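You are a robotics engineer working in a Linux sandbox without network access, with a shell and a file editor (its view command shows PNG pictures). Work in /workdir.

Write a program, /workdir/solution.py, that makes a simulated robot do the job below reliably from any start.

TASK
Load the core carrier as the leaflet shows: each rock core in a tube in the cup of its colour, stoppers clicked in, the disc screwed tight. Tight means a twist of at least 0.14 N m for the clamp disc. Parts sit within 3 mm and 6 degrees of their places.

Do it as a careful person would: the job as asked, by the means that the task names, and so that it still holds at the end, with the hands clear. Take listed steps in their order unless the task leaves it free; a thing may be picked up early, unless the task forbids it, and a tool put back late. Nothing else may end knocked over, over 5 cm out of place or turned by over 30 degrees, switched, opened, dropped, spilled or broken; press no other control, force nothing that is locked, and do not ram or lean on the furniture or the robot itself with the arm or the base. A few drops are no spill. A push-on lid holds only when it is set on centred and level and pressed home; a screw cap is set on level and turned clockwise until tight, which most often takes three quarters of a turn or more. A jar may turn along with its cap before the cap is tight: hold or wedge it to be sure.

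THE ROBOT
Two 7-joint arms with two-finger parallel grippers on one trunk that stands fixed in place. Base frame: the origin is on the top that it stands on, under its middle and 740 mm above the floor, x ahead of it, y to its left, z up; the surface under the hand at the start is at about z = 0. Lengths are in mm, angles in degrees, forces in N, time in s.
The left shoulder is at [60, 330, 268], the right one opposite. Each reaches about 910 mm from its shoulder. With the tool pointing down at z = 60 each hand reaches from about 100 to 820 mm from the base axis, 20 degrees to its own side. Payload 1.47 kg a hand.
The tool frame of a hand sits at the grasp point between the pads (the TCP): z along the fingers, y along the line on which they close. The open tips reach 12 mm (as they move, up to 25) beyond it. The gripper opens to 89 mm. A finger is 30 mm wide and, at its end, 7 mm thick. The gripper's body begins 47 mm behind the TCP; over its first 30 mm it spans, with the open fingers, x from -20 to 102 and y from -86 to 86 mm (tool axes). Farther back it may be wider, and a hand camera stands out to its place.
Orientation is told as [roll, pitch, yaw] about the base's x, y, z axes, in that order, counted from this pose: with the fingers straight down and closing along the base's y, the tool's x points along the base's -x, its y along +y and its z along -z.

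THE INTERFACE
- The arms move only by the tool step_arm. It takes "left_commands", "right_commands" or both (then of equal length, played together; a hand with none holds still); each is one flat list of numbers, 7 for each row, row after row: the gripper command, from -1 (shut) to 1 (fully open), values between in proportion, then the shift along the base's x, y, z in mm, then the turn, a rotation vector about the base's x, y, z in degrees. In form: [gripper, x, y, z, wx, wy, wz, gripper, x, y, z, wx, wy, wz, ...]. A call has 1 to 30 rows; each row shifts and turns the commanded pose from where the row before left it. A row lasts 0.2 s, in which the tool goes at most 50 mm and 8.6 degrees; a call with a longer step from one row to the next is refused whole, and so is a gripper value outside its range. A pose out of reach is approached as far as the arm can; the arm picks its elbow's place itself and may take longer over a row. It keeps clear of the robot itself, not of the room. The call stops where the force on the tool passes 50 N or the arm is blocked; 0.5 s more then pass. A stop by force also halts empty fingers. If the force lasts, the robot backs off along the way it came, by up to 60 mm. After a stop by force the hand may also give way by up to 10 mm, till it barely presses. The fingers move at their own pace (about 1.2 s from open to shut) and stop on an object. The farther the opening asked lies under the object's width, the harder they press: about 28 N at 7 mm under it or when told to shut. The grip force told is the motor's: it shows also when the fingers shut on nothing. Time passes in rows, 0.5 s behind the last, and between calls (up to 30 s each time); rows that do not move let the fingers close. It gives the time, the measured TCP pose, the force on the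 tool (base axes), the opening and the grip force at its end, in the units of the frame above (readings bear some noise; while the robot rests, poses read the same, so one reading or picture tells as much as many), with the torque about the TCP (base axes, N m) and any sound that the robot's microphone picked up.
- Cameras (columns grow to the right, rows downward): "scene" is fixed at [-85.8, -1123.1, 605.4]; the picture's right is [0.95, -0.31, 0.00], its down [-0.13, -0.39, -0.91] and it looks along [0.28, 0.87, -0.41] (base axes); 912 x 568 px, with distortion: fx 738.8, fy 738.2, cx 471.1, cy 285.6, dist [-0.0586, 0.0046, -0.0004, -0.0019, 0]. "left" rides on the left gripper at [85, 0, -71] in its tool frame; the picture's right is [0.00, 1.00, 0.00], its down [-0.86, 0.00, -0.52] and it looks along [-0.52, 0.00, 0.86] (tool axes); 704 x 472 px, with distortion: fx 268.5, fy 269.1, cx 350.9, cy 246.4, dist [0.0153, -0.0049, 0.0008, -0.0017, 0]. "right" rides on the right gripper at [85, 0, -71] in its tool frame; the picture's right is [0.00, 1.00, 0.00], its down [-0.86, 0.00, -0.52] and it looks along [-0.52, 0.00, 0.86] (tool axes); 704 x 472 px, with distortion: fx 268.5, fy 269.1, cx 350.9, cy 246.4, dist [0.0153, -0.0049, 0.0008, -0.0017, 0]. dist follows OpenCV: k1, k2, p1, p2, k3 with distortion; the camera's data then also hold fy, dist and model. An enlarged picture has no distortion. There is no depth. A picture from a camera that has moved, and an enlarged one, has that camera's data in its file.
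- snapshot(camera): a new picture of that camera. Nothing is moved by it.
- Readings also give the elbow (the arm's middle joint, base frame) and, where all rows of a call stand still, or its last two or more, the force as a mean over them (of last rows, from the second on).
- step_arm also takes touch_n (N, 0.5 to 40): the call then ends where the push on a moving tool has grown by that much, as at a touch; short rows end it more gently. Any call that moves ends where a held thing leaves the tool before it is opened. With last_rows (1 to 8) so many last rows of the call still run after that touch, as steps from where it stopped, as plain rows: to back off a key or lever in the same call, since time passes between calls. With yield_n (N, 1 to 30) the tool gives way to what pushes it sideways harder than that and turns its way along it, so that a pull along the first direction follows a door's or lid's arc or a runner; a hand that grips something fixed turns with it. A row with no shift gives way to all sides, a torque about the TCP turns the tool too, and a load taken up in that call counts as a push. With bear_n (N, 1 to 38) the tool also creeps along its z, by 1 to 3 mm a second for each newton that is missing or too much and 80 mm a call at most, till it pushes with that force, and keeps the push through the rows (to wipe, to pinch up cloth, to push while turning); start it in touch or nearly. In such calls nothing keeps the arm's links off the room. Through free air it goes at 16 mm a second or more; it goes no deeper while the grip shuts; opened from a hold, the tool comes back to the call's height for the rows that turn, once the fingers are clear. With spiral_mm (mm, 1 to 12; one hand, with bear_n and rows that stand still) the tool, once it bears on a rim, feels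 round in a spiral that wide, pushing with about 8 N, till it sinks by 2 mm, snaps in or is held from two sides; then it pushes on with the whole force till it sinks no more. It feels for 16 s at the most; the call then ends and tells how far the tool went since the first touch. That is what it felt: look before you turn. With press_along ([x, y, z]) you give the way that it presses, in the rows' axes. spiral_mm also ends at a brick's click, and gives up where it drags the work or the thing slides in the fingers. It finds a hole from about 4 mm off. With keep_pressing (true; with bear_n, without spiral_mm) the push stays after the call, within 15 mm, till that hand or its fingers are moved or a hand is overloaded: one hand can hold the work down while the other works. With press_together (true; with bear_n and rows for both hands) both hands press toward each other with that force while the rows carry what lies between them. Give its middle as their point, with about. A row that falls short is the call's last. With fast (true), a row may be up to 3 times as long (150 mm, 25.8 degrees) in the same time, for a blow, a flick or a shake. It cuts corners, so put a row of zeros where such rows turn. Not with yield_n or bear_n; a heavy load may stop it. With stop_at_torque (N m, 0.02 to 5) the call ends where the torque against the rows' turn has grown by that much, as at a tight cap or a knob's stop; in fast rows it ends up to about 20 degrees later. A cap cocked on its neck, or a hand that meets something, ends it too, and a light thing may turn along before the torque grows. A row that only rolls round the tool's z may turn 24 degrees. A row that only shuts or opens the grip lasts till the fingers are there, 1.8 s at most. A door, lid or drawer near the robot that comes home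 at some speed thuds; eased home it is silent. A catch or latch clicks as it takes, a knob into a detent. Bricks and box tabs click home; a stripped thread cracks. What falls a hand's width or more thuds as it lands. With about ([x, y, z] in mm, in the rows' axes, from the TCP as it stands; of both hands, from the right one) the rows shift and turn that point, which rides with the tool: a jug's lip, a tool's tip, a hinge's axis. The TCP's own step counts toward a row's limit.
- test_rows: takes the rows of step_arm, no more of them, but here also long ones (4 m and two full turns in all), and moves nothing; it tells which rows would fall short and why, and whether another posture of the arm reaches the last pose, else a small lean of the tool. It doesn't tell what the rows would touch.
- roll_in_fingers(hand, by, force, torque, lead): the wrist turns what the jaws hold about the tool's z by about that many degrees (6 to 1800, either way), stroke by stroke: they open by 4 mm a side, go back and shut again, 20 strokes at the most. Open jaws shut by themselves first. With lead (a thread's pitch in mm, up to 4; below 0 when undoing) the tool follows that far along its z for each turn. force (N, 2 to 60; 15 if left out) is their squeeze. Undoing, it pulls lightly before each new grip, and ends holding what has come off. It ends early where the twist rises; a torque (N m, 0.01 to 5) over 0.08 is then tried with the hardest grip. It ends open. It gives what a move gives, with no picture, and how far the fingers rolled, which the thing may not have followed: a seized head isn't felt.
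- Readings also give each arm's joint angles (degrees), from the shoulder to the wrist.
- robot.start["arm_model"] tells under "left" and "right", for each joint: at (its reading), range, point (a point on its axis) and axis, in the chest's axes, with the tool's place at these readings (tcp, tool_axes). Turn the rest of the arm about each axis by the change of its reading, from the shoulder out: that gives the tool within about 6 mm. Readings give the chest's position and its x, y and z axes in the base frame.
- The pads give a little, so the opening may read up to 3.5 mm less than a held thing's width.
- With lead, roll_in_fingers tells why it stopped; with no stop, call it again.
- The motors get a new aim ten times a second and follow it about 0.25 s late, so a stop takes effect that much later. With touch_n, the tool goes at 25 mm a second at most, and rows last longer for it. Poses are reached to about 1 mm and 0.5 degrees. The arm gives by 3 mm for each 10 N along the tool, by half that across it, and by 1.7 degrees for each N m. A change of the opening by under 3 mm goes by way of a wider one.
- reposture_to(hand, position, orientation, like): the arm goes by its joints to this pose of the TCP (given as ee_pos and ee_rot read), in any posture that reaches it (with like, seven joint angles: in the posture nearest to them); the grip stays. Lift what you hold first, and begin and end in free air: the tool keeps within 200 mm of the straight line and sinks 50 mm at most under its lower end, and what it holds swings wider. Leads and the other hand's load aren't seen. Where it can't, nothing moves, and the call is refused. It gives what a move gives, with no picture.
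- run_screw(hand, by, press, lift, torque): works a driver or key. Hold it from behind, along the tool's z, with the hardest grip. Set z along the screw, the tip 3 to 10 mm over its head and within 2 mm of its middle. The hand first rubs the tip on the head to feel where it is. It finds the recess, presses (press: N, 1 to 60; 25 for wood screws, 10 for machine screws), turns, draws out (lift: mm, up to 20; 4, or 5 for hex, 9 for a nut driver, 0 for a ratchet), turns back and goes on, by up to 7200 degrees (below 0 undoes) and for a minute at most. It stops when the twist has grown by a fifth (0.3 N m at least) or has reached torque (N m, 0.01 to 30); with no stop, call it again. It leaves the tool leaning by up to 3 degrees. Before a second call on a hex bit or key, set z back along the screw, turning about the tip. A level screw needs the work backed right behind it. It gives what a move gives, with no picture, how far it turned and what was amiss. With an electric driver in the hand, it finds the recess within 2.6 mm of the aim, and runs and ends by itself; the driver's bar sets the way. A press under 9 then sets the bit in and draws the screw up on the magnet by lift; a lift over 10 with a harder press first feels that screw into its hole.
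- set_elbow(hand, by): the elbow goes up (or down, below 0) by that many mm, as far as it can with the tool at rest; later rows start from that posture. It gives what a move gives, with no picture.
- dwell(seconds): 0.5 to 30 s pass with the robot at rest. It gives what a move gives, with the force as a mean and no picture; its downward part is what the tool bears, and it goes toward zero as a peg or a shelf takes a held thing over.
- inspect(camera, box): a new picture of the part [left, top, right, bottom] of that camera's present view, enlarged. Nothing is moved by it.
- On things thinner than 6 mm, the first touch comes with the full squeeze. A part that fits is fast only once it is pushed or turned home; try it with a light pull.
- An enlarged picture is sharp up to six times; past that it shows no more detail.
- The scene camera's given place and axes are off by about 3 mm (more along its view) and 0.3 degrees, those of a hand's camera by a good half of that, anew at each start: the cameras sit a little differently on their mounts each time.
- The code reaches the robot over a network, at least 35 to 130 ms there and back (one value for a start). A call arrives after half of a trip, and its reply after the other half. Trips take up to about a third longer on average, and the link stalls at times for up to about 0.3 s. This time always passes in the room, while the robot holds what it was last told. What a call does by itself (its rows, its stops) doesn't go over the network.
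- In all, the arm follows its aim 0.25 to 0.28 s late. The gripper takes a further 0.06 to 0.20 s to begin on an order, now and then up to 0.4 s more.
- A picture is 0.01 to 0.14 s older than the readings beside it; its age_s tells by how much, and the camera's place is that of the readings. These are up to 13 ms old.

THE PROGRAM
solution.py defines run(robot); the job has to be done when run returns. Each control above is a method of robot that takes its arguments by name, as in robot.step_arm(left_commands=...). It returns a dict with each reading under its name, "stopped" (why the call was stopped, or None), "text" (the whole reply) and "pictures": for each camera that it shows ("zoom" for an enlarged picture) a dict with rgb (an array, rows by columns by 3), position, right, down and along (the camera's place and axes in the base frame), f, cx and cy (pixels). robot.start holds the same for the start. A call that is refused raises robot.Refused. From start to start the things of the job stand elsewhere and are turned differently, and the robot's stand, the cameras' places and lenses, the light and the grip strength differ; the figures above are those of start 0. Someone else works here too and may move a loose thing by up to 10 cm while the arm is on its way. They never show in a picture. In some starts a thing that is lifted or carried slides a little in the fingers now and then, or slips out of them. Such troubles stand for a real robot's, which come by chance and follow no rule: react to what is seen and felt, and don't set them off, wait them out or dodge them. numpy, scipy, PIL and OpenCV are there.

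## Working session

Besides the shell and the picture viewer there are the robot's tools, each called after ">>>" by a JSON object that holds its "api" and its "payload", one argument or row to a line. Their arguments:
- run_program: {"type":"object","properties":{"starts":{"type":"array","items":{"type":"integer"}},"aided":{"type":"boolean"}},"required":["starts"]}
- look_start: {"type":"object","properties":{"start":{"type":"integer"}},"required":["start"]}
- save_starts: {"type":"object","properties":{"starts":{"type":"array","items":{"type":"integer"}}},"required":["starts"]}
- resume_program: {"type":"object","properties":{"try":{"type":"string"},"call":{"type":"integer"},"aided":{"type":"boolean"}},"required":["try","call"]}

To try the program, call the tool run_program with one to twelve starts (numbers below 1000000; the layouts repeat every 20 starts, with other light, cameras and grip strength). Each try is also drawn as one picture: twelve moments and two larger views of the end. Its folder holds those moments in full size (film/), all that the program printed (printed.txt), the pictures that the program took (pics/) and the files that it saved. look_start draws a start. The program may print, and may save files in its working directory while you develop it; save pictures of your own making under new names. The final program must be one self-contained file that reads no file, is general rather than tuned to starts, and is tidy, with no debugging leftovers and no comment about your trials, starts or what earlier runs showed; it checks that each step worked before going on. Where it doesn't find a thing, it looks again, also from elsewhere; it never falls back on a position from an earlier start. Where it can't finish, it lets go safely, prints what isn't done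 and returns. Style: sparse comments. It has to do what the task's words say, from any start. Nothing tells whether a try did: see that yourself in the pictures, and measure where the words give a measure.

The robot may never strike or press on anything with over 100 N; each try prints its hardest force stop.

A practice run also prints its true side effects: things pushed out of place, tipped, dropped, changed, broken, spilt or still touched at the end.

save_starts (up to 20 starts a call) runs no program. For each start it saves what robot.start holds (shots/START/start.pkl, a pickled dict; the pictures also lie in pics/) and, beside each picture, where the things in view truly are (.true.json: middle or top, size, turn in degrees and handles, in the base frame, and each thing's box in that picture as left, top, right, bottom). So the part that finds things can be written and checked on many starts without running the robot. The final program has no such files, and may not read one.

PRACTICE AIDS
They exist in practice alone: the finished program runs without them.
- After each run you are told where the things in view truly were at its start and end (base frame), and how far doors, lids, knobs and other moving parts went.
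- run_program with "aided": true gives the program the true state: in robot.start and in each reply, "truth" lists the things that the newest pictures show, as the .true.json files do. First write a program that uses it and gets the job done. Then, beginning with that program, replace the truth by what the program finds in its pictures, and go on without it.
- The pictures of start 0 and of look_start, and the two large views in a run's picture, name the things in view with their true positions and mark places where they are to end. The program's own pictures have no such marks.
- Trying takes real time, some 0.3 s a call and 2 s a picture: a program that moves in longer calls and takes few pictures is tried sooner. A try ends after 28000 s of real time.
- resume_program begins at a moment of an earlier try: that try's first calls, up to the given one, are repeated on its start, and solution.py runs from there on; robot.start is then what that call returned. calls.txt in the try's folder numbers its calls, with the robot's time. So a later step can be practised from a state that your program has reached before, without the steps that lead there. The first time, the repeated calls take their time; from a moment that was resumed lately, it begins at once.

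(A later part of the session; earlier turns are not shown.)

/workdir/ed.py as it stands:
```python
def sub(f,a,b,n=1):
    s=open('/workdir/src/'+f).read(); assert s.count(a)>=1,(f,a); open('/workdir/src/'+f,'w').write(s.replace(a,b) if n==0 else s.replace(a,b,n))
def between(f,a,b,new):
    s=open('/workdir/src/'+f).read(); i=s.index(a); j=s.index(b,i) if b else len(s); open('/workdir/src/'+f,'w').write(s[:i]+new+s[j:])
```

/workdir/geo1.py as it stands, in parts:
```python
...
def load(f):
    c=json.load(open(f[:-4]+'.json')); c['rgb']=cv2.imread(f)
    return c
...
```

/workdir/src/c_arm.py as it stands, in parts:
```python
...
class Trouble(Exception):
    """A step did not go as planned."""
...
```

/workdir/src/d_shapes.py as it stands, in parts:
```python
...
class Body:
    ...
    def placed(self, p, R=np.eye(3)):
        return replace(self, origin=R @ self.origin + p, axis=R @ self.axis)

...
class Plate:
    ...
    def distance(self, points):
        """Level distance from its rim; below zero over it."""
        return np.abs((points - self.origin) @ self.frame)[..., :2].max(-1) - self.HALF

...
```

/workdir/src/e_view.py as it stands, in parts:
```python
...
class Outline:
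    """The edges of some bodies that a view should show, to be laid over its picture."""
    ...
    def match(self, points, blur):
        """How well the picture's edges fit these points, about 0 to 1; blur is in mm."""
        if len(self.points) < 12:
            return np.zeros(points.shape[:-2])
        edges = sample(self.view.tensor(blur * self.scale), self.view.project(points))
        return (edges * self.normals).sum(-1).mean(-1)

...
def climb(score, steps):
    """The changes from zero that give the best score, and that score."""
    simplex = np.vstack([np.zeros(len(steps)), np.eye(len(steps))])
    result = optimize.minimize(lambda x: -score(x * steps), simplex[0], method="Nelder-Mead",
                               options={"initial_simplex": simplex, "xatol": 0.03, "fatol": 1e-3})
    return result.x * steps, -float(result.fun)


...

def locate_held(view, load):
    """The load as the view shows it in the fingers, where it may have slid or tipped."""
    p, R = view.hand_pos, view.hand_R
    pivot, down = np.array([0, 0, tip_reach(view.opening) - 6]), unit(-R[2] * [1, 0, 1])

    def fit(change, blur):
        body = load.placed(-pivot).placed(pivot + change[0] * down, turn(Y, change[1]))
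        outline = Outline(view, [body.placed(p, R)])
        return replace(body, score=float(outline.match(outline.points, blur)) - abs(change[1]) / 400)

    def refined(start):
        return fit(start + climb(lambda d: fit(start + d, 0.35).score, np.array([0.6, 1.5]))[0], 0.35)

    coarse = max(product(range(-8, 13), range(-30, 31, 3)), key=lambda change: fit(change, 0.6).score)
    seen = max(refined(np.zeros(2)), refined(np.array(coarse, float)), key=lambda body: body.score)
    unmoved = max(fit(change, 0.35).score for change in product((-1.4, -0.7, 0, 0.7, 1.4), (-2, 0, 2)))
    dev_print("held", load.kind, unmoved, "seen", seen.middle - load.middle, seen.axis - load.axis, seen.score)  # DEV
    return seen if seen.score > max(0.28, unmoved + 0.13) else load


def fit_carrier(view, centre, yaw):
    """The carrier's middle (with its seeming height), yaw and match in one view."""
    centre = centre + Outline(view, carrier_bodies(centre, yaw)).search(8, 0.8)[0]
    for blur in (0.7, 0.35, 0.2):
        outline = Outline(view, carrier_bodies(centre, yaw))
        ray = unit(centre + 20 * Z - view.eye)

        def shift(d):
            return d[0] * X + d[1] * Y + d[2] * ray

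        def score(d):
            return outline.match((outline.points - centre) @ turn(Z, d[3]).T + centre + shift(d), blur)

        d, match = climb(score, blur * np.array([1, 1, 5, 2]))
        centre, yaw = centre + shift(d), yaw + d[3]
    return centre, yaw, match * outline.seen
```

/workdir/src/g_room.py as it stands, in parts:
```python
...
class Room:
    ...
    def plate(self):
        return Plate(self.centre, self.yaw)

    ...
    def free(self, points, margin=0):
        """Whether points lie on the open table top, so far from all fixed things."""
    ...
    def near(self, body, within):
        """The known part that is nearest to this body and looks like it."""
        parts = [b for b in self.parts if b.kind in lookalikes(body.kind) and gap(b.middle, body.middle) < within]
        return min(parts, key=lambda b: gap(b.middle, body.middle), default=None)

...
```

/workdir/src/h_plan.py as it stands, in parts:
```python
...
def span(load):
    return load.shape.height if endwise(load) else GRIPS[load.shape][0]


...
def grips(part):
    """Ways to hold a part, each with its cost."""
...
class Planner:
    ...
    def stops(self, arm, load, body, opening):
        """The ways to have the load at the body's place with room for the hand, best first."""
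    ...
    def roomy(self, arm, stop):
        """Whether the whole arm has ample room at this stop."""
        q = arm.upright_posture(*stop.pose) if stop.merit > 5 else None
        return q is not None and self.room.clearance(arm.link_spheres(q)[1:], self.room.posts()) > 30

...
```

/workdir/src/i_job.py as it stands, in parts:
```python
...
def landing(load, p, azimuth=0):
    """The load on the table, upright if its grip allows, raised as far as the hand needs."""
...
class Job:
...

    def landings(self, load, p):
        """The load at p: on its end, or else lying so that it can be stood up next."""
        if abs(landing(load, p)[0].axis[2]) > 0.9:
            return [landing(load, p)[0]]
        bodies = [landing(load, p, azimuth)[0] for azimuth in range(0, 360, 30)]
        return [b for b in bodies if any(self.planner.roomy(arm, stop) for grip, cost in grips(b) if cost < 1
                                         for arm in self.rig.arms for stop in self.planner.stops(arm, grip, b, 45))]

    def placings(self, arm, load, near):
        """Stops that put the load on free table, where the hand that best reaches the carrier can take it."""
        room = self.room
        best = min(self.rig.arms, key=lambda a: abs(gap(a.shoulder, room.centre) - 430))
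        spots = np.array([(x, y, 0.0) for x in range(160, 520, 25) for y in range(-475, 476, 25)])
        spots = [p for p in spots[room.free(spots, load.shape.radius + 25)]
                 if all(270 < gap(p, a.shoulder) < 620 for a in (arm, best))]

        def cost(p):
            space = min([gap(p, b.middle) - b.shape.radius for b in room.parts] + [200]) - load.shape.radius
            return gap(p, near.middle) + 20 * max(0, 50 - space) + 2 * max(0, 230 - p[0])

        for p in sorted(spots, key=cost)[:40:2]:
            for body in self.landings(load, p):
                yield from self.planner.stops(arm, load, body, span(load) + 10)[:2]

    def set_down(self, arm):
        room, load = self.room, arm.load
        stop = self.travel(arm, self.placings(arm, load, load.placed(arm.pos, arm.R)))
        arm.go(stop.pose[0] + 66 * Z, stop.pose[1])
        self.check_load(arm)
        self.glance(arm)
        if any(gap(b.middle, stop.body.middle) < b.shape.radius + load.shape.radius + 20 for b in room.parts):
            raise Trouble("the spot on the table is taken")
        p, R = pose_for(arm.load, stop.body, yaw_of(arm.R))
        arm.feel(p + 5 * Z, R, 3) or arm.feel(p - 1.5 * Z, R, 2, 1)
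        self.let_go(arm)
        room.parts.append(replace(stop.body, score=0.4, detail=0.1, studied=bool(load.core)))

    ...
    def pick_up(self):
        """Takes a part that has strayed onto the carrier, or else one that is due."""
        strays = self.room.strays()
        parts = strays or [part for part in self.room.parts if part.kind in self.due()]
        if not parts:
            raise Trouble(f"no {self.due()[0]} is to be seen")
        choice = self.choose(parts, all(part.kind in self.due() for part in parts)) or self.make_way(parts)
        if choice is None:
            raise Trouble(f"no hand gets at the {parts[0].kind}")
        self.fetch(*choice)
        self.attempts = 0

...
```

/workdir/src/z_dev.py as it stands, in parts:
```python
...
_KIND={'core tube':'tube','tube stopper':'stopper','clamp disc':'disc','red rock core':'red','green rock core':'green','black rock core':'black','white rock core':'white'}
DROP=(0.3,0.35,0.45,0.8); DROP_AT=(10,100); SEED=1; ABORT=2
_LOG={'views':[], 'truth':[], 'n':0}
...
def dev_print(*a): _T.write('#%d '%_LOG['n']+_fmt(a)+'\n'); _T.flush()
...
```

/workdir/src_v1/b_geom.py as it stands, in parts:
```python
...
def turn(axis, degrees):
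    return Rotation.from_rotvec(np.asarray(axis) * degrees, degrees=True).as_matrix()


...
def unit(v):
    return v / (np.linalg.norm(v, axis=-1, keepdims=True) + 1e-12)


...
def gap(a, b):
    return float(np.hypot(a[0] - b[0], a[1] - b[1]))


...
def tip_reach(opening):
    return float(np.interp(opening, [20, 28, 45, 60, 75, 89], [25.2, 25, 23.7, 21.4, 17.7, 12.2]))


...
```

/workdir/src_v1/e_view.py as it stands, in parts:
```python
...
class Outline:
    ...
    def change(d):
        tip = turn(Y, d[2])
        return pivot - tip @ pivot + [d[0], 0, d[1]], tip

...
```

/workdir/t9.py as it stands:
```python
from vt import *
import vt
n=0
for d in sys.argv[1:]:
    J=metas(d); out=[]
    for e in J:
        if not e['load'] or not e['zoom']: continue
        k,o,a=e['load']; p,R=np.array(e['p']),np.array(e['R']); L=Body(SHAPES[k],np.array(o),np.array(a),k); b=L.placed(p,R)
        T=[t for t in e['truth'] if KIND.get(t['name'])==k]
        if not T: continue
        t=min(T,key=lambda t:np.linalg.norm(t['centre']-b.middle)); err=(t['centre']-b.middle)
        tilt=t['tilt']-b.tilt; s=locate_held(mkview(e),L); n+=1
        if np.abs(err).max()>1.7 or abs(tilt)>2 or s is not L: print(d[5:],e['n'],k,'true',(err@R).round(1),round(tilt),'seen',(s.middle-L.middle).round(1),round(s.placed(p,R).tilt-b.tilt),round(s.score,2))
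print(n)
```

View /workdir/pics/z.png

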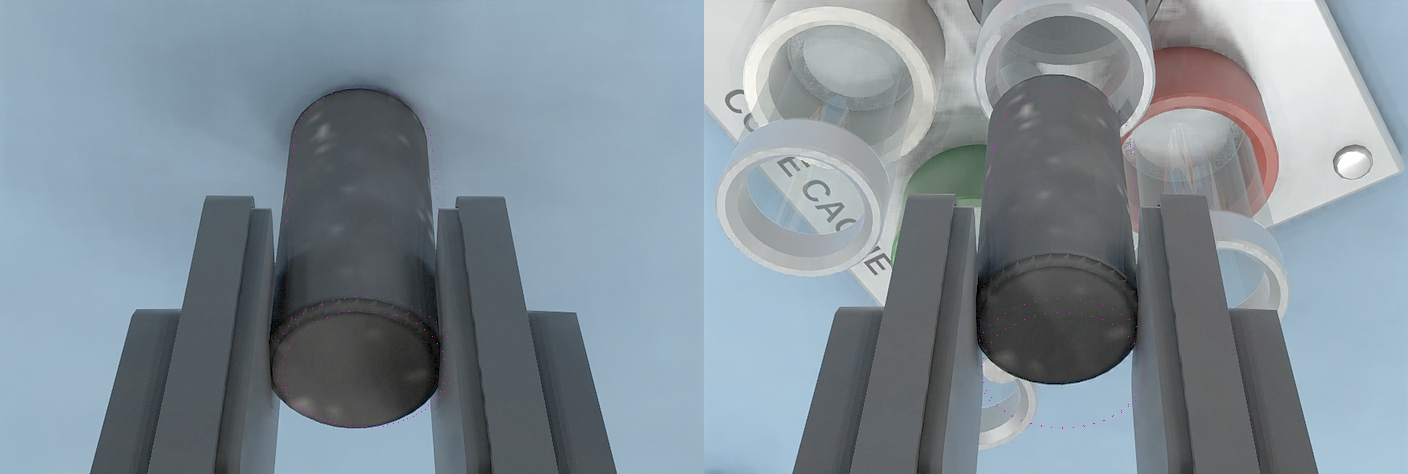

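```bash
cd /workdir && cat > e1.py <<'E'
from ed import *
between('e_view.py','def locate_held','def fit_carrier','''def locate_held(view, load):
    """The load as the view shows it in the fingers, where it may have slid or tipped."""
    p, R = view.hand_pos, view.hand_R
    pivot, down = np.array([0, 0, tip_reach(view.opening) - 6]), unit(-R[2] * [1, 0, 1])
    aside = np.linspace(-1.4, 1.4, 9)[:, None, None] * R[:, 1]

    def fit(change, blur):
        body = load.placed(-pivot).placed(pivot + change[0] * down, turn(Y, change[1]))
        outline = Outline(view, [body.placed(p, R)])
        return replace(body, score=outline.match(outline.points + aside, blur).max() - abs(change[1]) / 200)

    def refined(start):
        return fit(start + climb(lambda d: fit(start + d, 0.35).score, np.array([0.6, 1.5]))[0], 0.35)

    coarse = max(product(range(-8, 13), range(-30, 31, 3)), key=lambda change: fit(change, 0.6).score)
    seen = max(refined(np.zeros(2)), refined(np.array(coarse, float)), key=lambda body: body.score)
    unmoved = max(fit(change, 0.35).score for change in product((-1.4, -0.7, 0, 0.7, 1.4), (-2, 0, 2)))
    dev_print("held", load.kind, unmoved, "seen", seen.middle - load.middle, seen.axis - load.axis, seen.score)  # DEV
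    return seen if seen.score > max(0.33, unmoved + 0.13) else load


''')
between('i_job.py','    def landings(self','    def set_down','''    def landings(self, load, p):
        """The load at p: on its end, or else lying so that it can be stood up next."""
        if abs(landing(load, p)[0].axis[2]) > 0.9:
            return [landing(load, p)[0]]

        def merit(body):
            return max([stop.merit for grip, cost in grips(body) if cost < 1 for arm in self.rig.arms
                        for stop in self.planner.stops(arm, grip, body, 55) if self.planner.roomy(arm, stop)], default=0)

        rated = [(merit(body), body) for body in (landing(load, p, azimuth)[0] for azimuth in range(0, 360, 30))]
        return [body for value, body in sorted(rated, key=lambda pair: -pair[0]) if value]

    def placings(self, arm, load, near):
        """Stops that put the load on free table, where the hand that best reaches the carrier can take it."""
        room = self.room
        best = min(self.rig.arms, key=lambda a: abs(gap(a.shoulder, room.centre) - 430))
        spots = np.array([(x, y, 0.0) for x in range(160, 520, 25) for y in range(-475, 476, 25)])
        spots = [p for p in spots[room.free(spots, load.shape.radius + 25)]
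                 if all(270 < gap(p, a.shoulder) < 620 for a in (arm, best))]
        wanted = 50 if load.axis[2] < -0.95 else 75

        def cost(p):
            space = min([gap(p, b.middle) - b.shape.radius for b in room.parts] + [room.plate.distance(p)])
            return gap(p, near.middle) + 20 * max(0, wanted + load.shape.radius - space) + 2 * max(0, 250 - p[0])

        for p in sorted(spots, key=cost)[:40:2]:
            for body in self.landings(load, p):
                yield from self.planner.stops(arm, load, body, span(load) + 10)[:2]

''')
sub('i_job.py','''        if choice is None:
            raise Trouble(f"no hand gets''','''        if choice is None:
            self.lost = -1
            raise Trouble(f"no hand gets''')
sub('z_dev.py','DROP=(0.3,0.35,0.45,0.8); DROP_AT=(10,100); SEED=1; ABORT=2','DROP=(0,0,0,0); DROP_AT=(10,100); SEED=1; ABORT=3')
E
python e1.py; ./build.sh; (python t9.py runs/018* runs/015* > o1.txt &  python t9.py runs/012_start6[23] runs/011_start71 > o2.txt; wait); cat o1.txt o2.txt | grep -v 'seen \[0. 0. 0.\]'; python mock.py | cut -c1-100 | head -4
```

```text
1903 solution.py
018_start66 314 black true [-0.9 -0.3  6.6] 3 seen [-0.7  0.   6.6] 3 0.74
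018_start66 657 green true [-0.1 -0.4  0.3] 0 seen [0.2 0.  0.4] 0 0.78
015_start66 452 black true [-0.2 -0.1  5. ] 1 seen [-0.1  0.   4.7] 0 0.78
015_start67 230 tube true [-0.5 -0.   0.3] 0 seen [-0.1  0.   0.3] 1 0.82
104
012_start62 522 red true [-1.1  0.4 -3.6] 1 seen [ 0.1  0.  -3.2] 0 0.68
012_start62 531 red true [-0.4  0.4 -4.5] 1 seen [-0.   0.  -3.6] 0 0.7
012_start62 540 red true [-1.3  0.2 -5.5] 1 seen [-0.2  0.  -4.7] 1 0.68
012_start62 554 red true [-1.2  0.1 -4.9] 1 seen [ 0.   0.  -4.9] 0 0.68
012_start62 568 red true [-1.1  0.1 -6. ] 1 seen [-0.2  0.  -5.2] 1 0.69
012_start62 578 red true [-1.6 -0.4 -6. ] 1 seen [-0.3  0.  -6.4] 1 0.68
012_start62 589 red true [-1.4  0.4 -7.2] 1 seen [-0.2  0.  -6.8] 1 0.68
012_start62 601 red true [-1.   0.6 -6.6] 1 seen [-0.1  0.  -6.6] 0 0.68
011_start71 324 red true [-0.4 -0.2  0.1] 0 seen [0.4 0.  0.3] 1 0.82
91
tube 90 0 (300, 150) 1.6 ('left', array([-0.,  0., 61.]), array([ 0.,  0., -1.]), 'lean', 0, 43, 52,
tube 0 30 (300, 150) 0.3 ('left', array([20.16,  0.  , 43.54]), array([-0.71,  0.  , -0.71]), 'lean'
tube -90 0 (300, 150) 1.5 ('right', array([27.85,  0.  , -6.5 ]), array([-0.82,  0.  ,  0.57]), 'lea
red 0 0 (325, 24) 0.3 ('right', array([ -9.  , -22.  ,  16.28]), array([0., 1., 0.]), 'lean', 0, 53,
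```

>>> {"api": "run_program", "payload": {
  "starts": [85,87,88,89,90,92],
  "aided": true
}}

```text
start 85: the program ran to its end; ended at 774 s after 587 calls; force stops 0; side effects: none; picture: runs/019_start85/film.png
truly, at the start (base frame, mm): core tube middle [292.0, 62.0, 29.0], turned 131.0 degrees; red rock core middle [229.0, -319.0, 22.0], turned -179.0 degrees; core tube middle [383.0, 29.0, 29.0], turned -143.0 degrees; black rock core middle [279.0, -359.0, 22.0], turned 166.0 degrees; core tube middle [420.0, 304.0, 29.0], turned 167.0 degrees; white rock core middle [159.0, -24.0, 22.0], turned -147.0 degrees; core tube middle [310.0, 359.0, 29.0], turned -136.0 degrees; green rock core middle [222.0, 96.0, 22.0], turned 143.0 degrees; tube stopper middle [174.0, 293.0, 10.0], turned -54.0 degrees; tube stopper middle [374.0, 83.0, 10.0], turned 1.0 degrees; tube stopper middle [441.0, -91.0, 10.0], turned -130.0 degrees; tube stopper middle [426.0, 86.0, 10.0], turned 72.0 degrees; clamp disc middle [318.0, -219.0, 12.0], turned -113.0 degrees; core carrier leaflet middle [614.0, -50.0, 133.0], turned -90.0 degrees
truly, at the end (base frame, mm): core tube middle [300.0, -75.0, 35.0], turned 116.0 degrees; red rock core middle [352.0, -75.0, 32.0], turned 150.0 degrees; black rock core middle [351.0, -24.0, 32.0], turned -130.0 degrees; core tube middle [300.0, -24.0, 35.0], turned 123.0 degrees; white rock core middle [299.0, -25.0, 32.0], turned -137.0 degrees; core tube middle [351.0, -75.0, 35.0], turned -180.0 degrees; green rock core middle [300.0, -75.0, 32.0], turned 98.0 degrees; tube stopper middle [300.0, -75.0, 67.0], turned -171.0 degrees; tube stopper middle [351.0, -75.0, 67.0], turned 1.0 degrees; clamp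 disc middle [325.0, -50.0, 88.0], turned -98.0 degrees
#341 Trying again: the stopper is not between the fingers
#587 The carrier is loaded and clamped.
#587 END {'black': 3, 'white': 3, 'green': 3, 'red': 3} True 773.6 cpu 76

start 87: the program ran to its end; ended at 694 s after 550 calls; force stops 0; side effects: none; picture: runs/019_start87/film.png
truly, at the start (base frame, mm): core tube middle [353.0, 171.0, 29.0], turned 84.0 degrees; red rock core middle [54.0, -144.0, 22.0], turned -60.0 degrees; core tube middle [337.0, 90.0, 29.0], turned 85.0 degrees; black rock core middle [259.0, -139.0, 22.0], turned -29.0 degrees; core tube middle [182.0, 332.0, 29.0], turned 74.0 degrees; white rock core middle [155.0, 78.0, 22.0], turned -155.0 degrees; core tube middle [385.0, 248.0, 29.0], turned -22.0 degrees; green rock core middle [153.0, -154.0, 22.0], turned 156.0 degrees; tube stopper middle [307.0, 415.0, 10.0], turned -123.0 degrees; tube stopper middle [262.0, 214.0, 10.0], turned 170.0 degrees; tube stopper middle [212.0, 94.0, 10.0], turned -107.0 degrees; tube stopper middle [149.0, -77.0, 10.0], turned 75.0 degrees; clamp disc middle [233.0, -307.0, 12.0], turned -162.0 degrees; core carrier leaflet middle [540.0, -36.0, 133.0], turned -92.0 degrees
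truly, at the end (base frame, mm): core tube middle [301.0, 26.0, 35.0], turned 83.0 degrees; white rock core middle [249.0, 26.0, 32.0], turned -131.0 degrees; core tube middle [249.0, 25.0, 35.0], turned -52.0 degrees; tube stopper middle [301.0, 26.0, 67.0], turned 87.0 degrees; tube stopper middle [249.0, -25.0, 67.0], turned 140.0 degrees; tube stopper middle [301.0, -25.0, 67.0], turned -77.0 degrees; tube stopper middle [249.0, 25.0, 67.0], turned 105.0 degrees; clamp disc middle [275.0, 0.0, 88.0], turned -157.0 degrees
#550 The carrier is loaded and clamped.
#550 END {'black': 3, 'white': 3, 'green': 3, 'red': 3} True 694.0 cpu 71

start 88: the program ran to its end; ended at 901 s after 660 calls; force stops 0; side effects: none; picture: runs/019_start88/film.png
truly, at the start (base frame, mm): core tube middle [364.0, 15.0, 29.0], turned 166.0 degrees; red rock core middle [139.0, -441.0, 22.0], turned -65.0 degrees; core tube middle [298.0, -26.0, 29.0], turned -95.0 degrees; black rock core middle [438.0, -241.0, 22.0], turned -84.0 degrees; core tube middle [364.0, 177.0, 29.0], turned 90.0 degrees; white rock core middle [298.0, -337.0, 22.0], turned 39.0 degrees; core tube middle [454.0, -154.0, 29.0], turned 44.0 degrees; green rock core middle [207.0, -21.0, 22.0], turned -82.0 degrees; tube stopper middle [468.0, 141.0, 10.0], turned 108.0 degrees; tube stopper middle [401.0, -55.0, 10.0], turned -36.0 degrees; tube stopper middle [200.0, 39.0, 10.0], turned 146.0 degrees; tube stopper middle [250.0, 104.0, 10.0], turned 141.0 degrees; clamp disc middle [97.0, -116.0, 12.0], turned 46.0 degrees; core carrier leaflet middle [610.0, -125.0, 133.0], turned -93.0 degrees
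truly, at the end (base frame, mm): core tube middle [300.0, -176.0, 35.0], turned 151.0 degrees; red rock core middle [351.0, -175.0, 32.0], turned -41.0 degrees; core tube middle [351.0, -176.0, 35.0], turned 176.0 degrees; black rock core middle [350.0, -124.0, 32.0], turned -75.0 degrees; core tube middle [299.0, -125.0, 35.0], turned 75.0 degrees; white rock core middle [299.0, -125.0, 32.0], turned 15.0 degrees; core tube middle [350.0, -125.0, 35.0], turned 44.0 degrees; green rock core middle [300.0, -176.0, 32.0], turned -119.0 degrees; tube stopper middle [299.0, -125.0, 67.0], turned 107.0 degrees; tube stopper middle [350.0, -125.0, 67.0], turned -36.0 degrees; tube stopper middle [300.0, -176.0, 67.0], turned 117.0 degrees; tube stopper middle [351.0, -176.0, 67.0], turned -86.0 degrees; clamp disc middle [325.0, -150.0, 88.0], turned 31.0 degrees
#416 Trying again: the stopper slipped out of the fingers
#468 Trying again: the stopper is not as it was
#486 STUDY stopper [251. -62.  10.] tilt 180 0.65 stopper err [-0.5 -0.1 -0.4] 180
#560 STUDY stopper [260.  25.  14.] tilt 90 0.53 stopper err [ 0.2 -0.4  0.5] 90
#660 The carrier is loaded and clamped.
#660 END {'black': 3, 'white': 3, 'green': 3, 'red': 3} True 901.0 cpu 89

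start 89: the program ran to its end; ended at 655 s after 490 calls; force stops 0; side effects: none; picture: runs/019_start89/film.png
truly, at the start (base frame, mm): core tube middle [403.0, 216.0, 29.0], turned 172.0 degrees; red rock core middle [459.0, 27.0, 22.0], turned 32.0 degrees; core tube middle [353.0, 99.0, 29.0], turned 113.0 degrees; black rock core middle [341.0, 168.0, 22.0], turned -66.0 degrees; core tube middle [185.0, 253.0, 29.0], turned -59.0 degrees; white rock core middle [399.0, -207.0, 22.0], turned -21.0 degrees; core tube middle [302.0, -133.0, 29.0], turned 114.0 degrees; green rock core middle [285.0, -204.0, 22.0], turned -80.0 degrees; tube stopper middle [204.0, -1.0, 10.0], turned 36.0 degrees; tube stopper middle [254.0, 253.0, 10.0], turned 109.0 degrees; tube stopper middle [405.0, -1.0, 10.0], turned -10.0 degrees; tube stopper middle [416.0, -68.0, 10.0], turned 161.0 degrees; clamp disc middle [336.0, -319.0, 12.0], turned -168.0 degrees; core carrier leaflet middle [614.0, 62.0, 133.0], turned -88.0 degrees
truly, at the end (base frame, mm): core tube middle [351.0, -25.0, 35.0], turned 143.0 degrees; red rock core middle [351.0, -26.0, 32.0], turned 7.0 degrees; core tube middle [299.0, -26.0, 35.0], turned 98.0 degrees; black rock core middle [351.0, 26.0, 32.0], turned -135.0 degrees; core tube middle [300.0, 26.0, 35.0], turned -74.0 degrees; white rock core middle [300.0, 26.0, 32.0], turned 73.0 degrees; core tube middle [350.0, 26.0, 35.0], turned 114.0 degrees; green rock core middle [300.0, -26.0, 32.0], turned -112.0 degrees; tube stopper middle [350.0, 26.0, 67.0], turned 21.0 degrees; tube stopper middle [351.0, -25.0, 67.0], turned -11.0 degrees; tube stopper middle [300.0, 26.0, 67.0], turned 110.0 degrees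; tube stopper middle [299.0, -26.0, 67.0], turned 176.0 degrees; clamp disc middle [325.0, 0.0, 88.0], turned -123.0 degrees
#490 The carrier is loaded and clamped.
#490 END {'black': 3, 'white': 3, 'green': 3, 'red': 3} True 655.0 cpu 69

start 90: the program ran to its end; ended at 857 s after 641 calls; force stops 0; side effects: none; picture: runs/019_start90/film.png
truly, at the start (base frame, mm): core tube middle [177.0, 273.0, 29.0], turned 142.0 degrees; red rock core middle [249.0, 159.0, 22.0], turned 167.0 degrees; core tube middle [198.0, 213.0, 29.0], turned -64.0 degrees; black rock core middle [299.0, 125.0, 22.0], turned 171.0 degrees; core tube middle [239.0, 437.0, 29.0], turned -117.0 degrees; white rock core middle [269.0, -75.0, 22.0], turned 32.0 degrees; core tube middle [195.0, -65.0, 29.0], turned 78.0 degrees; green rock core middle [429.0, -25.0, 22.0], turned -62.0 degrees; tube stopper middle [303.0, 297.0, 10.0], turned 103.0 degrees; tube stopper middle [302.0, 352.0, 10.0], turned 31.0 degrees; tube stopper middle [383.0, 48.0, 10.0], turned -72.0 degrees; tube stopper middle [340.0, 219.0, 10.0], turned -68.0 degrees; clamp disc middle [285.0, -292.0, 12.0], turned 10.0 degrees; core carrier leaflet middle [570.0, 57.0, 133.0], turned -91.0 degrees
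truly, at the end (base frame, mm): core tube middle [300.0, 25.0, 35.0], turned 127.0 degrees; red rock core middle [300.0, 24.0, 32.0], turned 172.0 degrees; core tube middle [250.0, 24.0, 35.0], turned -77.0 degrees; black rock core middle [301.0, 75.0, 32.0], turned 105.0 degrees; core tube middle [249.0, 76.0, 35.0], turned -48.0 degrees; white rock core middle [249.0, 75.0, 32.0], turned 35.0 degrees; core tube middle [301.0, 75.0, 35.0], turned 75.0 degrees; green rock core middle [250.0, 25.0, 32.0], turned -111.0 degrees; tube stopper middle [301.0, 75.0, 67.0], turned 13.0 degrees; tube stopper middle [250.0, 24.0, 67.0], turned 76.0 degrees; tube stopper middle [300.0, 25.0, 67.0], turned -71.0 degrees; tube stopper middle [249.0, 76.0, 67.0], turned -97.0 degrees; clamp disc middle [275.0, 50.0, 88.0], turned 39.0 degrees
#166 Trying again: the tube slipped out of the fingers
#229 STUDY tube [294. 244.  14.] tilt 90 0.59 tube err [-0.1 -0.4 -0.1] 90
#309 STUDY tube [ 359. -125.   14.] tilt 90 0.57 tube err [ 0.3  0.5 -0.1] 90
#641 The carrier is loaded and clamped.
#641 END {'black': 3, 'white': 3, 'green': 3, 'red': 3} True 857.3 cpu 95

start 92: the program ran to its end; ended at 1077 s after 843 calls; force stops 0; side effects: none; picture: runs/019_start92/film.png
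truly, at the start (base frame, mm): core tube middle [374.0, 135.0, 29.0], turned -21.0 degrees; red rock core middle [452.0, -86.0, 22.0], turned 53.0 degrees; core tube middle [461.0, 93.0, 29.0], turned 34.0 degrees; white rock core middle [409.0, 1.0, 22.0], turned -120.0 degrees; core tube middle [181.0, 160.0, 29.0], turned -36.0 degrees; green rock core middle [205.0, -180.0, 22.0], turned 72.0 degrees; tube stopper middle [166.0, 253.0, 10.0], turned 56.0 degrees; tube stopper middle [174.0, 330.0, 10.0], turned -48.0 degrees; tube stopper middle [359.0, 267.0, 10.0], turned -168.0 degrees; tube stopper middle [185.0, 8.0, 10.0], turned 139.0 degrees; clamp disc middle [291.0, -75.0, 12.0], turned -65.0 degrees; core carrier leaflet middle [607.0, 29.0, 133.0], turned -92.0 degrees
truly, at the end (base frame, mm): core tube middle [351.0, 76.0, 35.0], turned -21.0 degrees; red rock core middle [350.0, 25.0, 32.0], turned 129.0 degrees; core tube middle [351.0, 25.0, 35.0], turned 20.0 degrees; black rock core middle [350.0, 76.0, 32.0], turned -46.0 degrees; core tube middle [299.0, 76.0, 35.0], turned -154.0 degrees; white rock core middle [299.0, 76.0, 32.0], turned 100.0 degrees; core tube middle [300.0, 25.0, 35.0], turned -49.0 degrees; green rock core middle [299.0, 24.0, 32.0], turned 39.0 degrees; tube stopper middle [300.0, 25.0, 67.0], turned 130.0 degrees; tube stopper middle [351.0, 76.0, 67.0], turned 177.0 degrees; tube stopper middle [351.0, 25.0, 67.0], turned 163.0 degrees; tube stopper middle [299.0, 76.0, 67.0], turned 169.0 degrees; clamp disc middle [325.0, 50.0, 88.0], turned -53.0 degrees
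#215 Trying again: the white slipped out of the fingers
#267 Trying again: the white is not as it was
#285 STUDY white [420. -78.  10.] tilt 90 0.57 white err [-0.9 -0.3 -0.2] 90
#392 Trying again: the white slipped out of the fingers
#453 STUDY white [ 404. -109.   10.] tilt 90 0.74 white err [-0.9  0.3 -0.3] 90
#495 STUDY white [ 433. -101.   10.] tilt 90 0.62 white err [-0.6 -0.1 -0.2] 90
#767 Trying again: the disc slipped out of the fingers
#843 The carrier is loaded and clamped.
#843 END {'black': 3, 'white': 3, 'green': 3, 'red': 3} True 1077.0 cpu 113
```

```bash
cd /workdir && cp solution.py best_dev_3.py; ls runs/019_start85 runs/019_start85/film; cat > ends.py <<'E'
import sys,cv2,glob,numpy as np,json,os
ims=[]
for d in sys.argv[1:]:
    f=sorted(glob.glob(d+'/pics/*zoom.png'),key=lambda f:int(os.path.basename(f).split('_')[0]))[-1]
    a=cv2.resize(cv2.imread(f),(450,300),interpolation=cv2.INTER_AREA)
    film=cv2.imread(d+'/film.png'); b=cv2.resize(film[400:600,960:1280],(480,300),interpolation=cv2.INTER_CUBIC)
    im=np.hstack([a,b]); cv2.putText(im,d.split('/')[-1],(5,22),0,0.7,(255,255,255),2); ims.append(im)
if len(ims)%2: ims.append(0*ims[0])
cv2.imwrite('/workdir/pics/z.png',np.vstack([np.hstack(ims[i:i+2]) for i in range(0,len(ims),2)]))
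E
python ends.py runs/019_start8[57]; grep -h 'seated' runs/019*/trace.txt | awk '{k=$3; if(k!="tube"&&k!="stopper"&&k!="disc")k="core"; print k,$4}' | sort | awk '{if($1!=p){printf "\n%s:",$1;p=$1} printf " %s",$2}'
```

```text
runs/019_start85:
calls.txt
film
film.png
pics
printed.txt
solution.py
trace.txt
views.json

runs/019_start85/film:
00_0s.png
01_34s.png
02_57s.png
03_95s.png
04_134s.png
05_189s.png
06_239s.png
07_333s.png
08_459s.png
09_599s.png
10_666s.png
11_774s.png

core: 0.28 0.50 0.53 0.55 0.55 0.56 0.60 0.63 0.66 0.66 0.66 0.66 0.67 0.67 0.68 0.68 0.69 0.69 0.71 0.72 0.73 0.74 0.74 0.75 0.75
disc: 0.68 0.70 0.71 0.72 0.72 0.80
stopper: 0.55 0.56 0.59 0.59 0.59 0.61 0.62 0.63 0.64 0.64 0.64 0.64 0.64 0.65 0.65 0.65 0.66 0.67 0.67 0.67 0.67 0.68 0.68 0.70
tube: 0.67 0.70 0.72 0.72 0.73 0.73 0.74 0.74 0.75 0.76 0.76 0.76 0.77 0.77 0.77 0.77 0.78 0.78 0.78 0.79 0.80 0.80 0.80 0.82
```

View /workdir/pics/z.png

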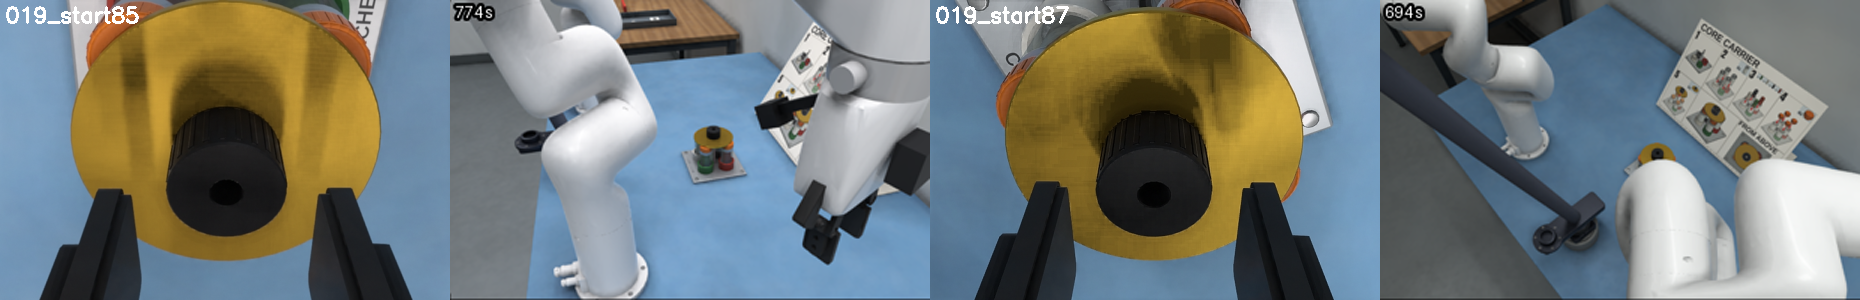

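>>> {"api": "run_program", "payload": {
  "starts": [93,94,95,96,97,81,82],
  "aided": true
}}

```text
start 93: the program ran to its end; ended at 727 s after 541 calls; force stops 0; side effects: none; picture: runs/020_start93/film.png
truly, at the start (base frame, mm): core tube middle [190.0, -5.0, 29.0], turned 31.0 degrees; red rock core middle [323.0, -289.0, 22.0], turned -129.0 degrees; core tube middle [392.0, 90.0, 29.0], turned 62.0 degrees; black rock core middle [309.0, -25.0, 22.0], turned 92.0 degrees; core tube middle [227.0, 117.0, 29.0], turned -93.0 degrees; white rock core middle [252.0, -206.0, 22.0], turned -153.0 degrees; core tube middle [267.0, 31.0, 29.0], turned -19.0 degrees; green rock core middle [323.0, -175.0, 22.0], turned -131.0 degrees; tube stopper middle [394.0, 170.0, 10.0], turned -21.0 degrees; tube stopper middle [427.0, 4.0, 10.0], turned 45.0 degrees; tube stopper middle [134.0, 40.0, 10.0], turned 28.0 degrees; clamp disc middle [307.0, -427.0, 12.0], turned 91.0 degrees; core carrier leaflet middle [566.0, -66.0, 133.0], turned -89.0 degrees
truly, at the end (base frame, mm): core tube middle [250.0, -74.0, 35.0], turned 89.0 degrees; red rock core middle [300.0, -126.0, 32.0], turned -165.0 degrees; core tube middle [301.0, -126.0, 35.0], turned -29.0 degrees; black rock core middle [301.0, -74.0, 32.0], turned 96.0 degrees; core tube middle [250.0, -125.0, 35.0], turned -122.0 degrees; white rock core middle [249.0, -74.0, 32.0], turned -142.0 degrees; core tube middle [300.0, -74.0, 35.0], turned -34.0 degrees; green rock core middle [250.0, -125.0, 32.0], turned -148.0 degrees; tube stopper middle [300.0, -74.0, 67.0], turned 96.0 degrees; tube stopper middle [301.0, -126.0, 67.0], turned -36.0 degrees; tube stopper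 middle [250.0, -125.0, 67.0], turned -31.0 degrees; clamp disc middle [275.0, -100.0, 88.0], turned 50.0 degrees
#541 The carrier is loaded and clamped.
#541 END {'black': 3, 'white': 3, 'green': 3, 'red': 3} True 727.0 cpu 62

start 94: the program ran to its end; ended at 877 s after 773 calls; force stops 0; side effects: none; picture: runs/020_start94/film.png
truly, at the start (base frame, mm): core tube middle [326.0, -166.0, 29.0], turned 6.0 degrees; red rock core middle [381.0, -340.0, 22.0], turned 117.0 degrees; core tube middle [167.0, -54.0, 29.0], turned -30.0 degrees; black rock core middle [436.0, -187.0, 22.0], turned -43.0 degrees; core tube middle [388.0, -181.0, 29.0], turned -72.0 degrees; white rock core middle [367.0, -272.0, 22.0], turned 38.0 degrees; core tube middle [407.0, -43.0, 29.0], turned -26.0 degrees; green rock core middle [200.0, -125.0, 22.0], turned -93.0 degrees; tube stopper middle [362.0, 186.0, 10.0], turned 38.0 degrees; tube stopper middle [135.0, 99.0, 10.0], turned -85.0 degrees; tube stopper middle [345.0, 131.0, 10.0], turned -17.0 degrees; tube stopper middle [190.0, -200.0, 10.0], turned 46.0 degrees; clamp disc middle [93.0, -155.0, 12.0], turned 2.0 degrees; core carrier leaflet middle [614.0, -31.0, 133.0], turned -88.0 degrees
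truly, at the end (base frame, mm): core tube middle [351.0, -25.0, 35.0], turned 21.0 degrees; core tube middle [299.0, -75.0, 35.0], turned -60.0 degrees; black rock core middle [351.0, -25.0, 32.0], turned -13.0 degrees; core tube middle [350.0, -75.0, 35.0], turned -147.0 degrees; white rock core middle [301.0, -24.0, 32.0], turned 128.0 degrees; core tube middle [300.0, -25.0, 35.0], turned 63.0 degrees; green rock core middle [299.0, -75.0, 32.0], turned -116.0 degrees; tube stopper middle [362.0, 186.0, 10.0], turned 38.0 degrees; tube stopper middle [135.0, 99.0, 10.0], turned -85.0 degrees; tube stopper middle [345.0, 131.0, 10.0], turned -17.0 degrees; tube stopper middle [190.0, -200.0, 10.0], turned 46.0 degrees; clamp disc middle [93.0, -155.0, 12.0], turned 2.0 degrees
#268 Trying again: the red slipped out of the fingers
#332 STUDY red [ 364. -276.   10.] tilt 90 0.78 red err [ 0.9 -0.8 -0.3] 90
#396 Trying again: the red slipped out of the fingers
#479 CARRIER SEARCH ['red']
#522 Trying again: no red is to be seen
#603 CARRIER SEARCH ['red']
#646 Trying again: no red is to be seen
#727 CARRIER SEARCH ['red']
#770 Trying again: no red is to be seen
#773 Not done: core in the red cup, stopper in the black cup, stopper in the white cup, stopper in the green cup, stopper in the red cup, disc screwed tight
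#773 END {'black': 2, 'white': 2, 'green': 2, 'red': 1} False 877.1 cpu 132

start 95: the program ran to its end; ended at 637 s after 507 calls; force stops 0; side effects: none; picture: runs/020_start95/film.png
truly, at the start (base frame, mm): core tube middle [163.0, -214.0, 29.0], turned -158.0 degrees; red rock core middle [224.0, 38.0, 22.0], turned -139.0 degrees; core tube middle [441.0, 154.0, 29.0], turned -96.0 degrees; black rock core middle [200.0, 100.0, 22.0], turned 176.0 degrees; core tube middle [357.0, -138.0, 29.0], turned 122.0 degrees; white rock core middle [422.0, -95.0, 22.0], turned -131.0 degrees; core tube middle [464.0, 251.0, 29.0], turned 132.0 degrees; green rock core middle [204.0, -60.0, 22.0], turned 104.0 degrees; tube stopper middle [468.0, -25.0, 10.0], turned 91.0 degrees; tube stopper middle [304.0, 53.0, 10.0], turned 139.0 degrees; tube stopper middle [389.0, 55.0, 10.0], turned 114.0 degrees; tube stopper middle [169.0, 187.0, 10.0], turned -15.0 degrees; clamp disc middle [364.0, -237.0, 12.0], turned -116.0 degrees; core carrier leaflet middle [613.0, -49.0, 133.0], turned -89.0 degrees
truly, at the end (base frame, mm): core tube middle [300.0, -75.0, 35.0], turned -158.0 degrees; red rock core middle [351.0, -76.0, 32.0], turned 152.0 degrees; core tube middle [299.0, -25.0, 35.0], turned -115.0 degrees; black rock core middle [350.0, -24.0, 32.0], turned 146.0 degrees; core tube middle [350.0, -24.0, 35.0], turned 137.0 degrees; green rock core middle [299.0, -75.0, 32.0], turned 89.0 degrees; tube stopper middle [351.0, -75.0, 67.0], turned 166.0 degrees; tube stopper middle [350.0, -24.0, 67.0], turned 124.0 degrees; tube stopper middle [300.0, -75.0, 67.0], turned 114.0 degrees; tube stopper middle [299.0, -25.0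, 67.0], turned 45.0 degrees; clamp disc middle [325.0, -50.0, 88.0], turned -86.0 degrees
#507 The carrier is loaded and clamped.
#507 END {'black': 3, 'white': 3, 'green': 3, 'red': 3} True 637.4 cpu 59

start 96: the program ran to its end; ended at 703 s after 556 calls; force stops 0; side effects: none; picture: runs/020_start96/film.png
truly, at the start (base frame, mm): core tube middle [447.0, -92.0, 29.0], turned -52.0 degrees; red rock core middle [153.0, -276.0, 22.0], turned 96.0 degrees; core tube middle [415.0, 60.0, 29.0], turned -20.0 degrees; black rock core middle [464.0, -189.0, 22.0], turned -6.0 degrees; core tube middle [478.0, 108.0, 29.0], turned -109.0 degrees; white rock core middle [298.0, 13.0, 22.0], turned -109.0 degrees; core tube middle [186.0, -187.0, 29.0], turned -71.0 degrees; green rock core middle [402.0, -147.0, 22.0], turned -162.0 degrees; tube stopper middle [404.0, 185.0, 10.0], turned -20.0 degrees; tube stopper middle [256.0, -289.0, 10.0], turned -45.0 degrees; clamp disc middle [459.0, -436.0, 12.0], turned 60.0 degrees; core carrier leaflet middle [619.0, -143.0, 133.0], turned -89.0 degrees
truly, at the end (base frame, mm): core tube middle [300.0, -175.0, 35.0], turned -52.0 degrees; red rock core middle [350.0, -176.0, 32.0], turned 31.0 degrees; black rock core middle [350.0, -126.0, 32.0], turned 8.0 degrees; core tube middle [299.0, -125.0, 35.0], turned -110.0 degrees; white rock core middle [300.0, -124.0, 32.0], turned -112.0 degrees; core tube middle [350.0, -175.0, 35.0], turned -41.0 degrees; green rock core middle [300.0, -176.0, 32.0], turned -161.0 degrees; tube stopper middle [350.0, -175.0, 67.0], turned -145.0 degrees; tube stopper middle [300.0, -175.0, 67.0], turned 75.0 degrees; clamp disc middle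 [325.0, -150.0, 88.0], turned 105.0 degrees
#556 The carrier is loaded and clamped.
#556 END {'black': 3, 'white': 3, 'green': 3, 'red': 3} True 703.0 cpu 58

start 97: the program ran to its end; ended at 647 s after 508 calls; force stops 0; side effects: none; picture: runs/020_start97/film.png
truly, at the start (base frame, mm): core tube middle [215.0, 305.0, 29.0], turned -94.0 degrees; red rock core middle [405.0, -70.0, 22.0], turned -104.0 degrees; core tube middle [424.0, 112.0, 29.0], turned -171.0 degrees; black rock core middle [253.0, -287.0, 22.0], turned -5.0 degrees; core tube middle [255.0, 361.0, 29.0], turned 65.0 degrees; white rock core middle [99.0, -173.0, 22.0], turned -176.0 degrees; core tube middle [222.0, 19.0, 29.0], turned -104.0 degrees; green rock core middle [362.0, -32.0, 22.0], turned 2.0 degrees; tube stopper middle [351.0, 348.0, 10.0], turned -166.0 degrees; tube stopper middle [390.0, 172.0, 10.0], turned -51.0 degrees; tube stopper middle [384.0, 290.0, 10.0], turned -129.0 degrees; clamp disc middle [254.0, -97.0, 12.0], turned 45.0 degrees; core carrier leaflet middle [613.0, 36.0, 133.0], turned -91.0 degrees
truly, at the end (base frame, mm): core tube middle [299.0, 75.0, 35.0], turned -123.0 degrees; red rock core middle [351.0, 25.0, 32.0], turned -102.0 degrees; core tube middle [350.0, 76.0, 35.0], turned -155.0 degrees; black rock core middle [350.0, 76.0, 32.0], turned 89.0 degrees; core tube middle [351.0, 25.0, 35.0], turned 4.0 degrees; white rock core middle [300.0, 74.0, 32.0], turned 107.0 degrees; core tube middle [299.0, 25.0, 35.0], turned -105.0 degrees; green rock core middle [298.0, 25.0, 32.0], turned -57.0 degrees; tube stopper middle [351.0, 25.0, 67.0], turned 148.0 degrees; tube stopper middle [299.0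, 25.0, 67.0], turned -155.0 degrees; tube stopper middle [350.0, 76.0, 67.0], turned -84.0 degrees; tube stopper middle [299.0, 75.0, 67.0], turned 53.0 degrees; clamp disc middle [325.0, 50.0, 88.0], turned 66.0 degrees
#508 The carrier is loaded and clamped.
#508 END {'black': 3, 'white': 3, 'green': 3, 'red': 3} True 647.0 cpu 57

start 81: the program ran to its end; ended at 645 s after 489 calls; force stops 0; side effects: none; picture: runs/020_start81/film.png
truly, at the start (base frame, mm): core tube middle [164.0, -71.0, 29.0], turned -167.0 degrees; red rock core middle [245.0, -183.0, 22.0], turned -169.0 degrees; core tube middle [246.0, -3.0, 29.0], turned 34.0 degrees; black rock core middle [358.0, -170.0, 22.0], turned -143.0 degrees; core tube middle [413.0, -14.0, 29.0], turned -92.0 degrees; white rock core middle [402.0, 29.0, 22.0], turned 111.0 degrees; core tube middle [441.0, -80.0, 29.0], turned -16.0 degrees; green rock core middle [51.0, -90.0, 22.0], turned -103.0 degrees; tube stopper middle [151.0, 0.0, 10.0], turned -174.0 degrees; tube stopper middle [89.0, 102.0, 10.0], turned 41.0 degrees; tube stopper middle [282.0, 126.0, 10.0], turned -64.0 degrees; tube stopper middle [458.0, -168.0, 10.0], turned 141.0 degrees; clamp disc middle [511.0, -319.0, 12.0], turned 54.0 degrees; core carrier leaflet middle [604.0, -17.0, 133.0], turned -89.0 degrees
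truly, at the end (base frame, mm): core tube middle [299.0, -25.0, 35.0], turned 108.0 degrees; white rock core middle [299.0, -25.0, 32.0], turned 170.0 degrees; core tube middle [299.0, -76.0, 35.0], turned 0.0 degrees; green rock core middle [299.0, -76.0, 32.0], turned -158.0 degrees; tube stopper middle [299.0, -25.0, 67.0], turned -159.0 degrees; tube stopper middle [299.0, -76.0, 67.0], turned -19.0 degrees; tube stopper middle [350.0, -75.0, 67.0], turned -63.0 degrees; tube stopper middle [350.0, -24.0, 67.0], turned 126.0 degrees; clamp disc middle [325.0, -50.0, 88.0], turned 97.0 degrees
#489 The carrier is loaded and clamped.
#489 END {'black': 3, 'white': 3, 'green': 3, 'red': 3} True 644.7 cpu 59

start 82: the program ran to its end; ended at 651 s after 471 calls; force stops 0; side effects: none; picture: runs/020_start82/film.png
truly, at the start (base frame, mm): core tube middle [147.0, -96.0, 29.0], turned -82.0 degrees; red rock core middle [448.0, -220.0, 22.0], turned 123.0 degrees; core tube middle [422.0, 24.0, 29.0], turned 122.0 degrees; black rock core middle [268.0, -162.0, 22.0], turned 17.0 degrees; core tube middle [368.0, 53.0, 29.0], turned 104.0 degrees; white rock core middle [448.0, -133.0, 22.0], turned -72.0 degrees; green rock core middle [223.0, -44.0, 22.0], turned 19.0 degrees; tube stopper middle [277.0, 48.0, 10.0], turned -122.0 degrees; tube stopper middle [268.0, 217.0, 10.0], turned 138.0 degrees; tube stopper middle [485.0, 41.0, 10.0], turned 100.0 degrees; tube stopper middle [407.0, 106.0, 10.0], turned -75.0 degrees; clamp disc middle [311.0, -331.0, 12.0], turned -46.0 degrees; core carrier leaflet middle [614.0, -50.0, 133.0], turned -90.0 degrees
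truly, at the end (base frame, mm): core tube middle [351.0, -75.0, 35.0], turned -52.0 degrees; red rock core middle [351.0, -76.0, 32.0], turned 89.0 degrees; core tube middle [299.0, -76.0, 35.0], turned 120.0 degrees; black rock core middle [351.0, -24.0, 32.0], turned -23.0 degrees; core tube middle [350.0, -24.0, 35.0], turned 104.0 degrees; white rock core middle [300.0, -24.0, 32.0], turned 5.0 degrees; core tube middle [300.0, -25.0, 35.0], turned -69.0 degrees; green rock core middle [299.0, -75.0, 32.0], turned -29.0 degrees; tube stopper middle [350.0, -24.0, 67.0], turned -137.0 degrees; tube stopper middle [300.0, -25.0, 67.0], turned -162.0 degrees; tube stopper middle [351.0, -75.0, 67.0], turned 85.0 degrees; tube stopper middle [299.0, -76.0, 67.0], turned -75.0 degrees; clamp disc middle [325.0, -50.0, 88.0], turned -3.0 degrees
#471 The carrier is loaded and clamped.
#471 END {'black': 3, 'white': 3, 'green': 3, 'red': 3} True 651.4 cpu 59
```

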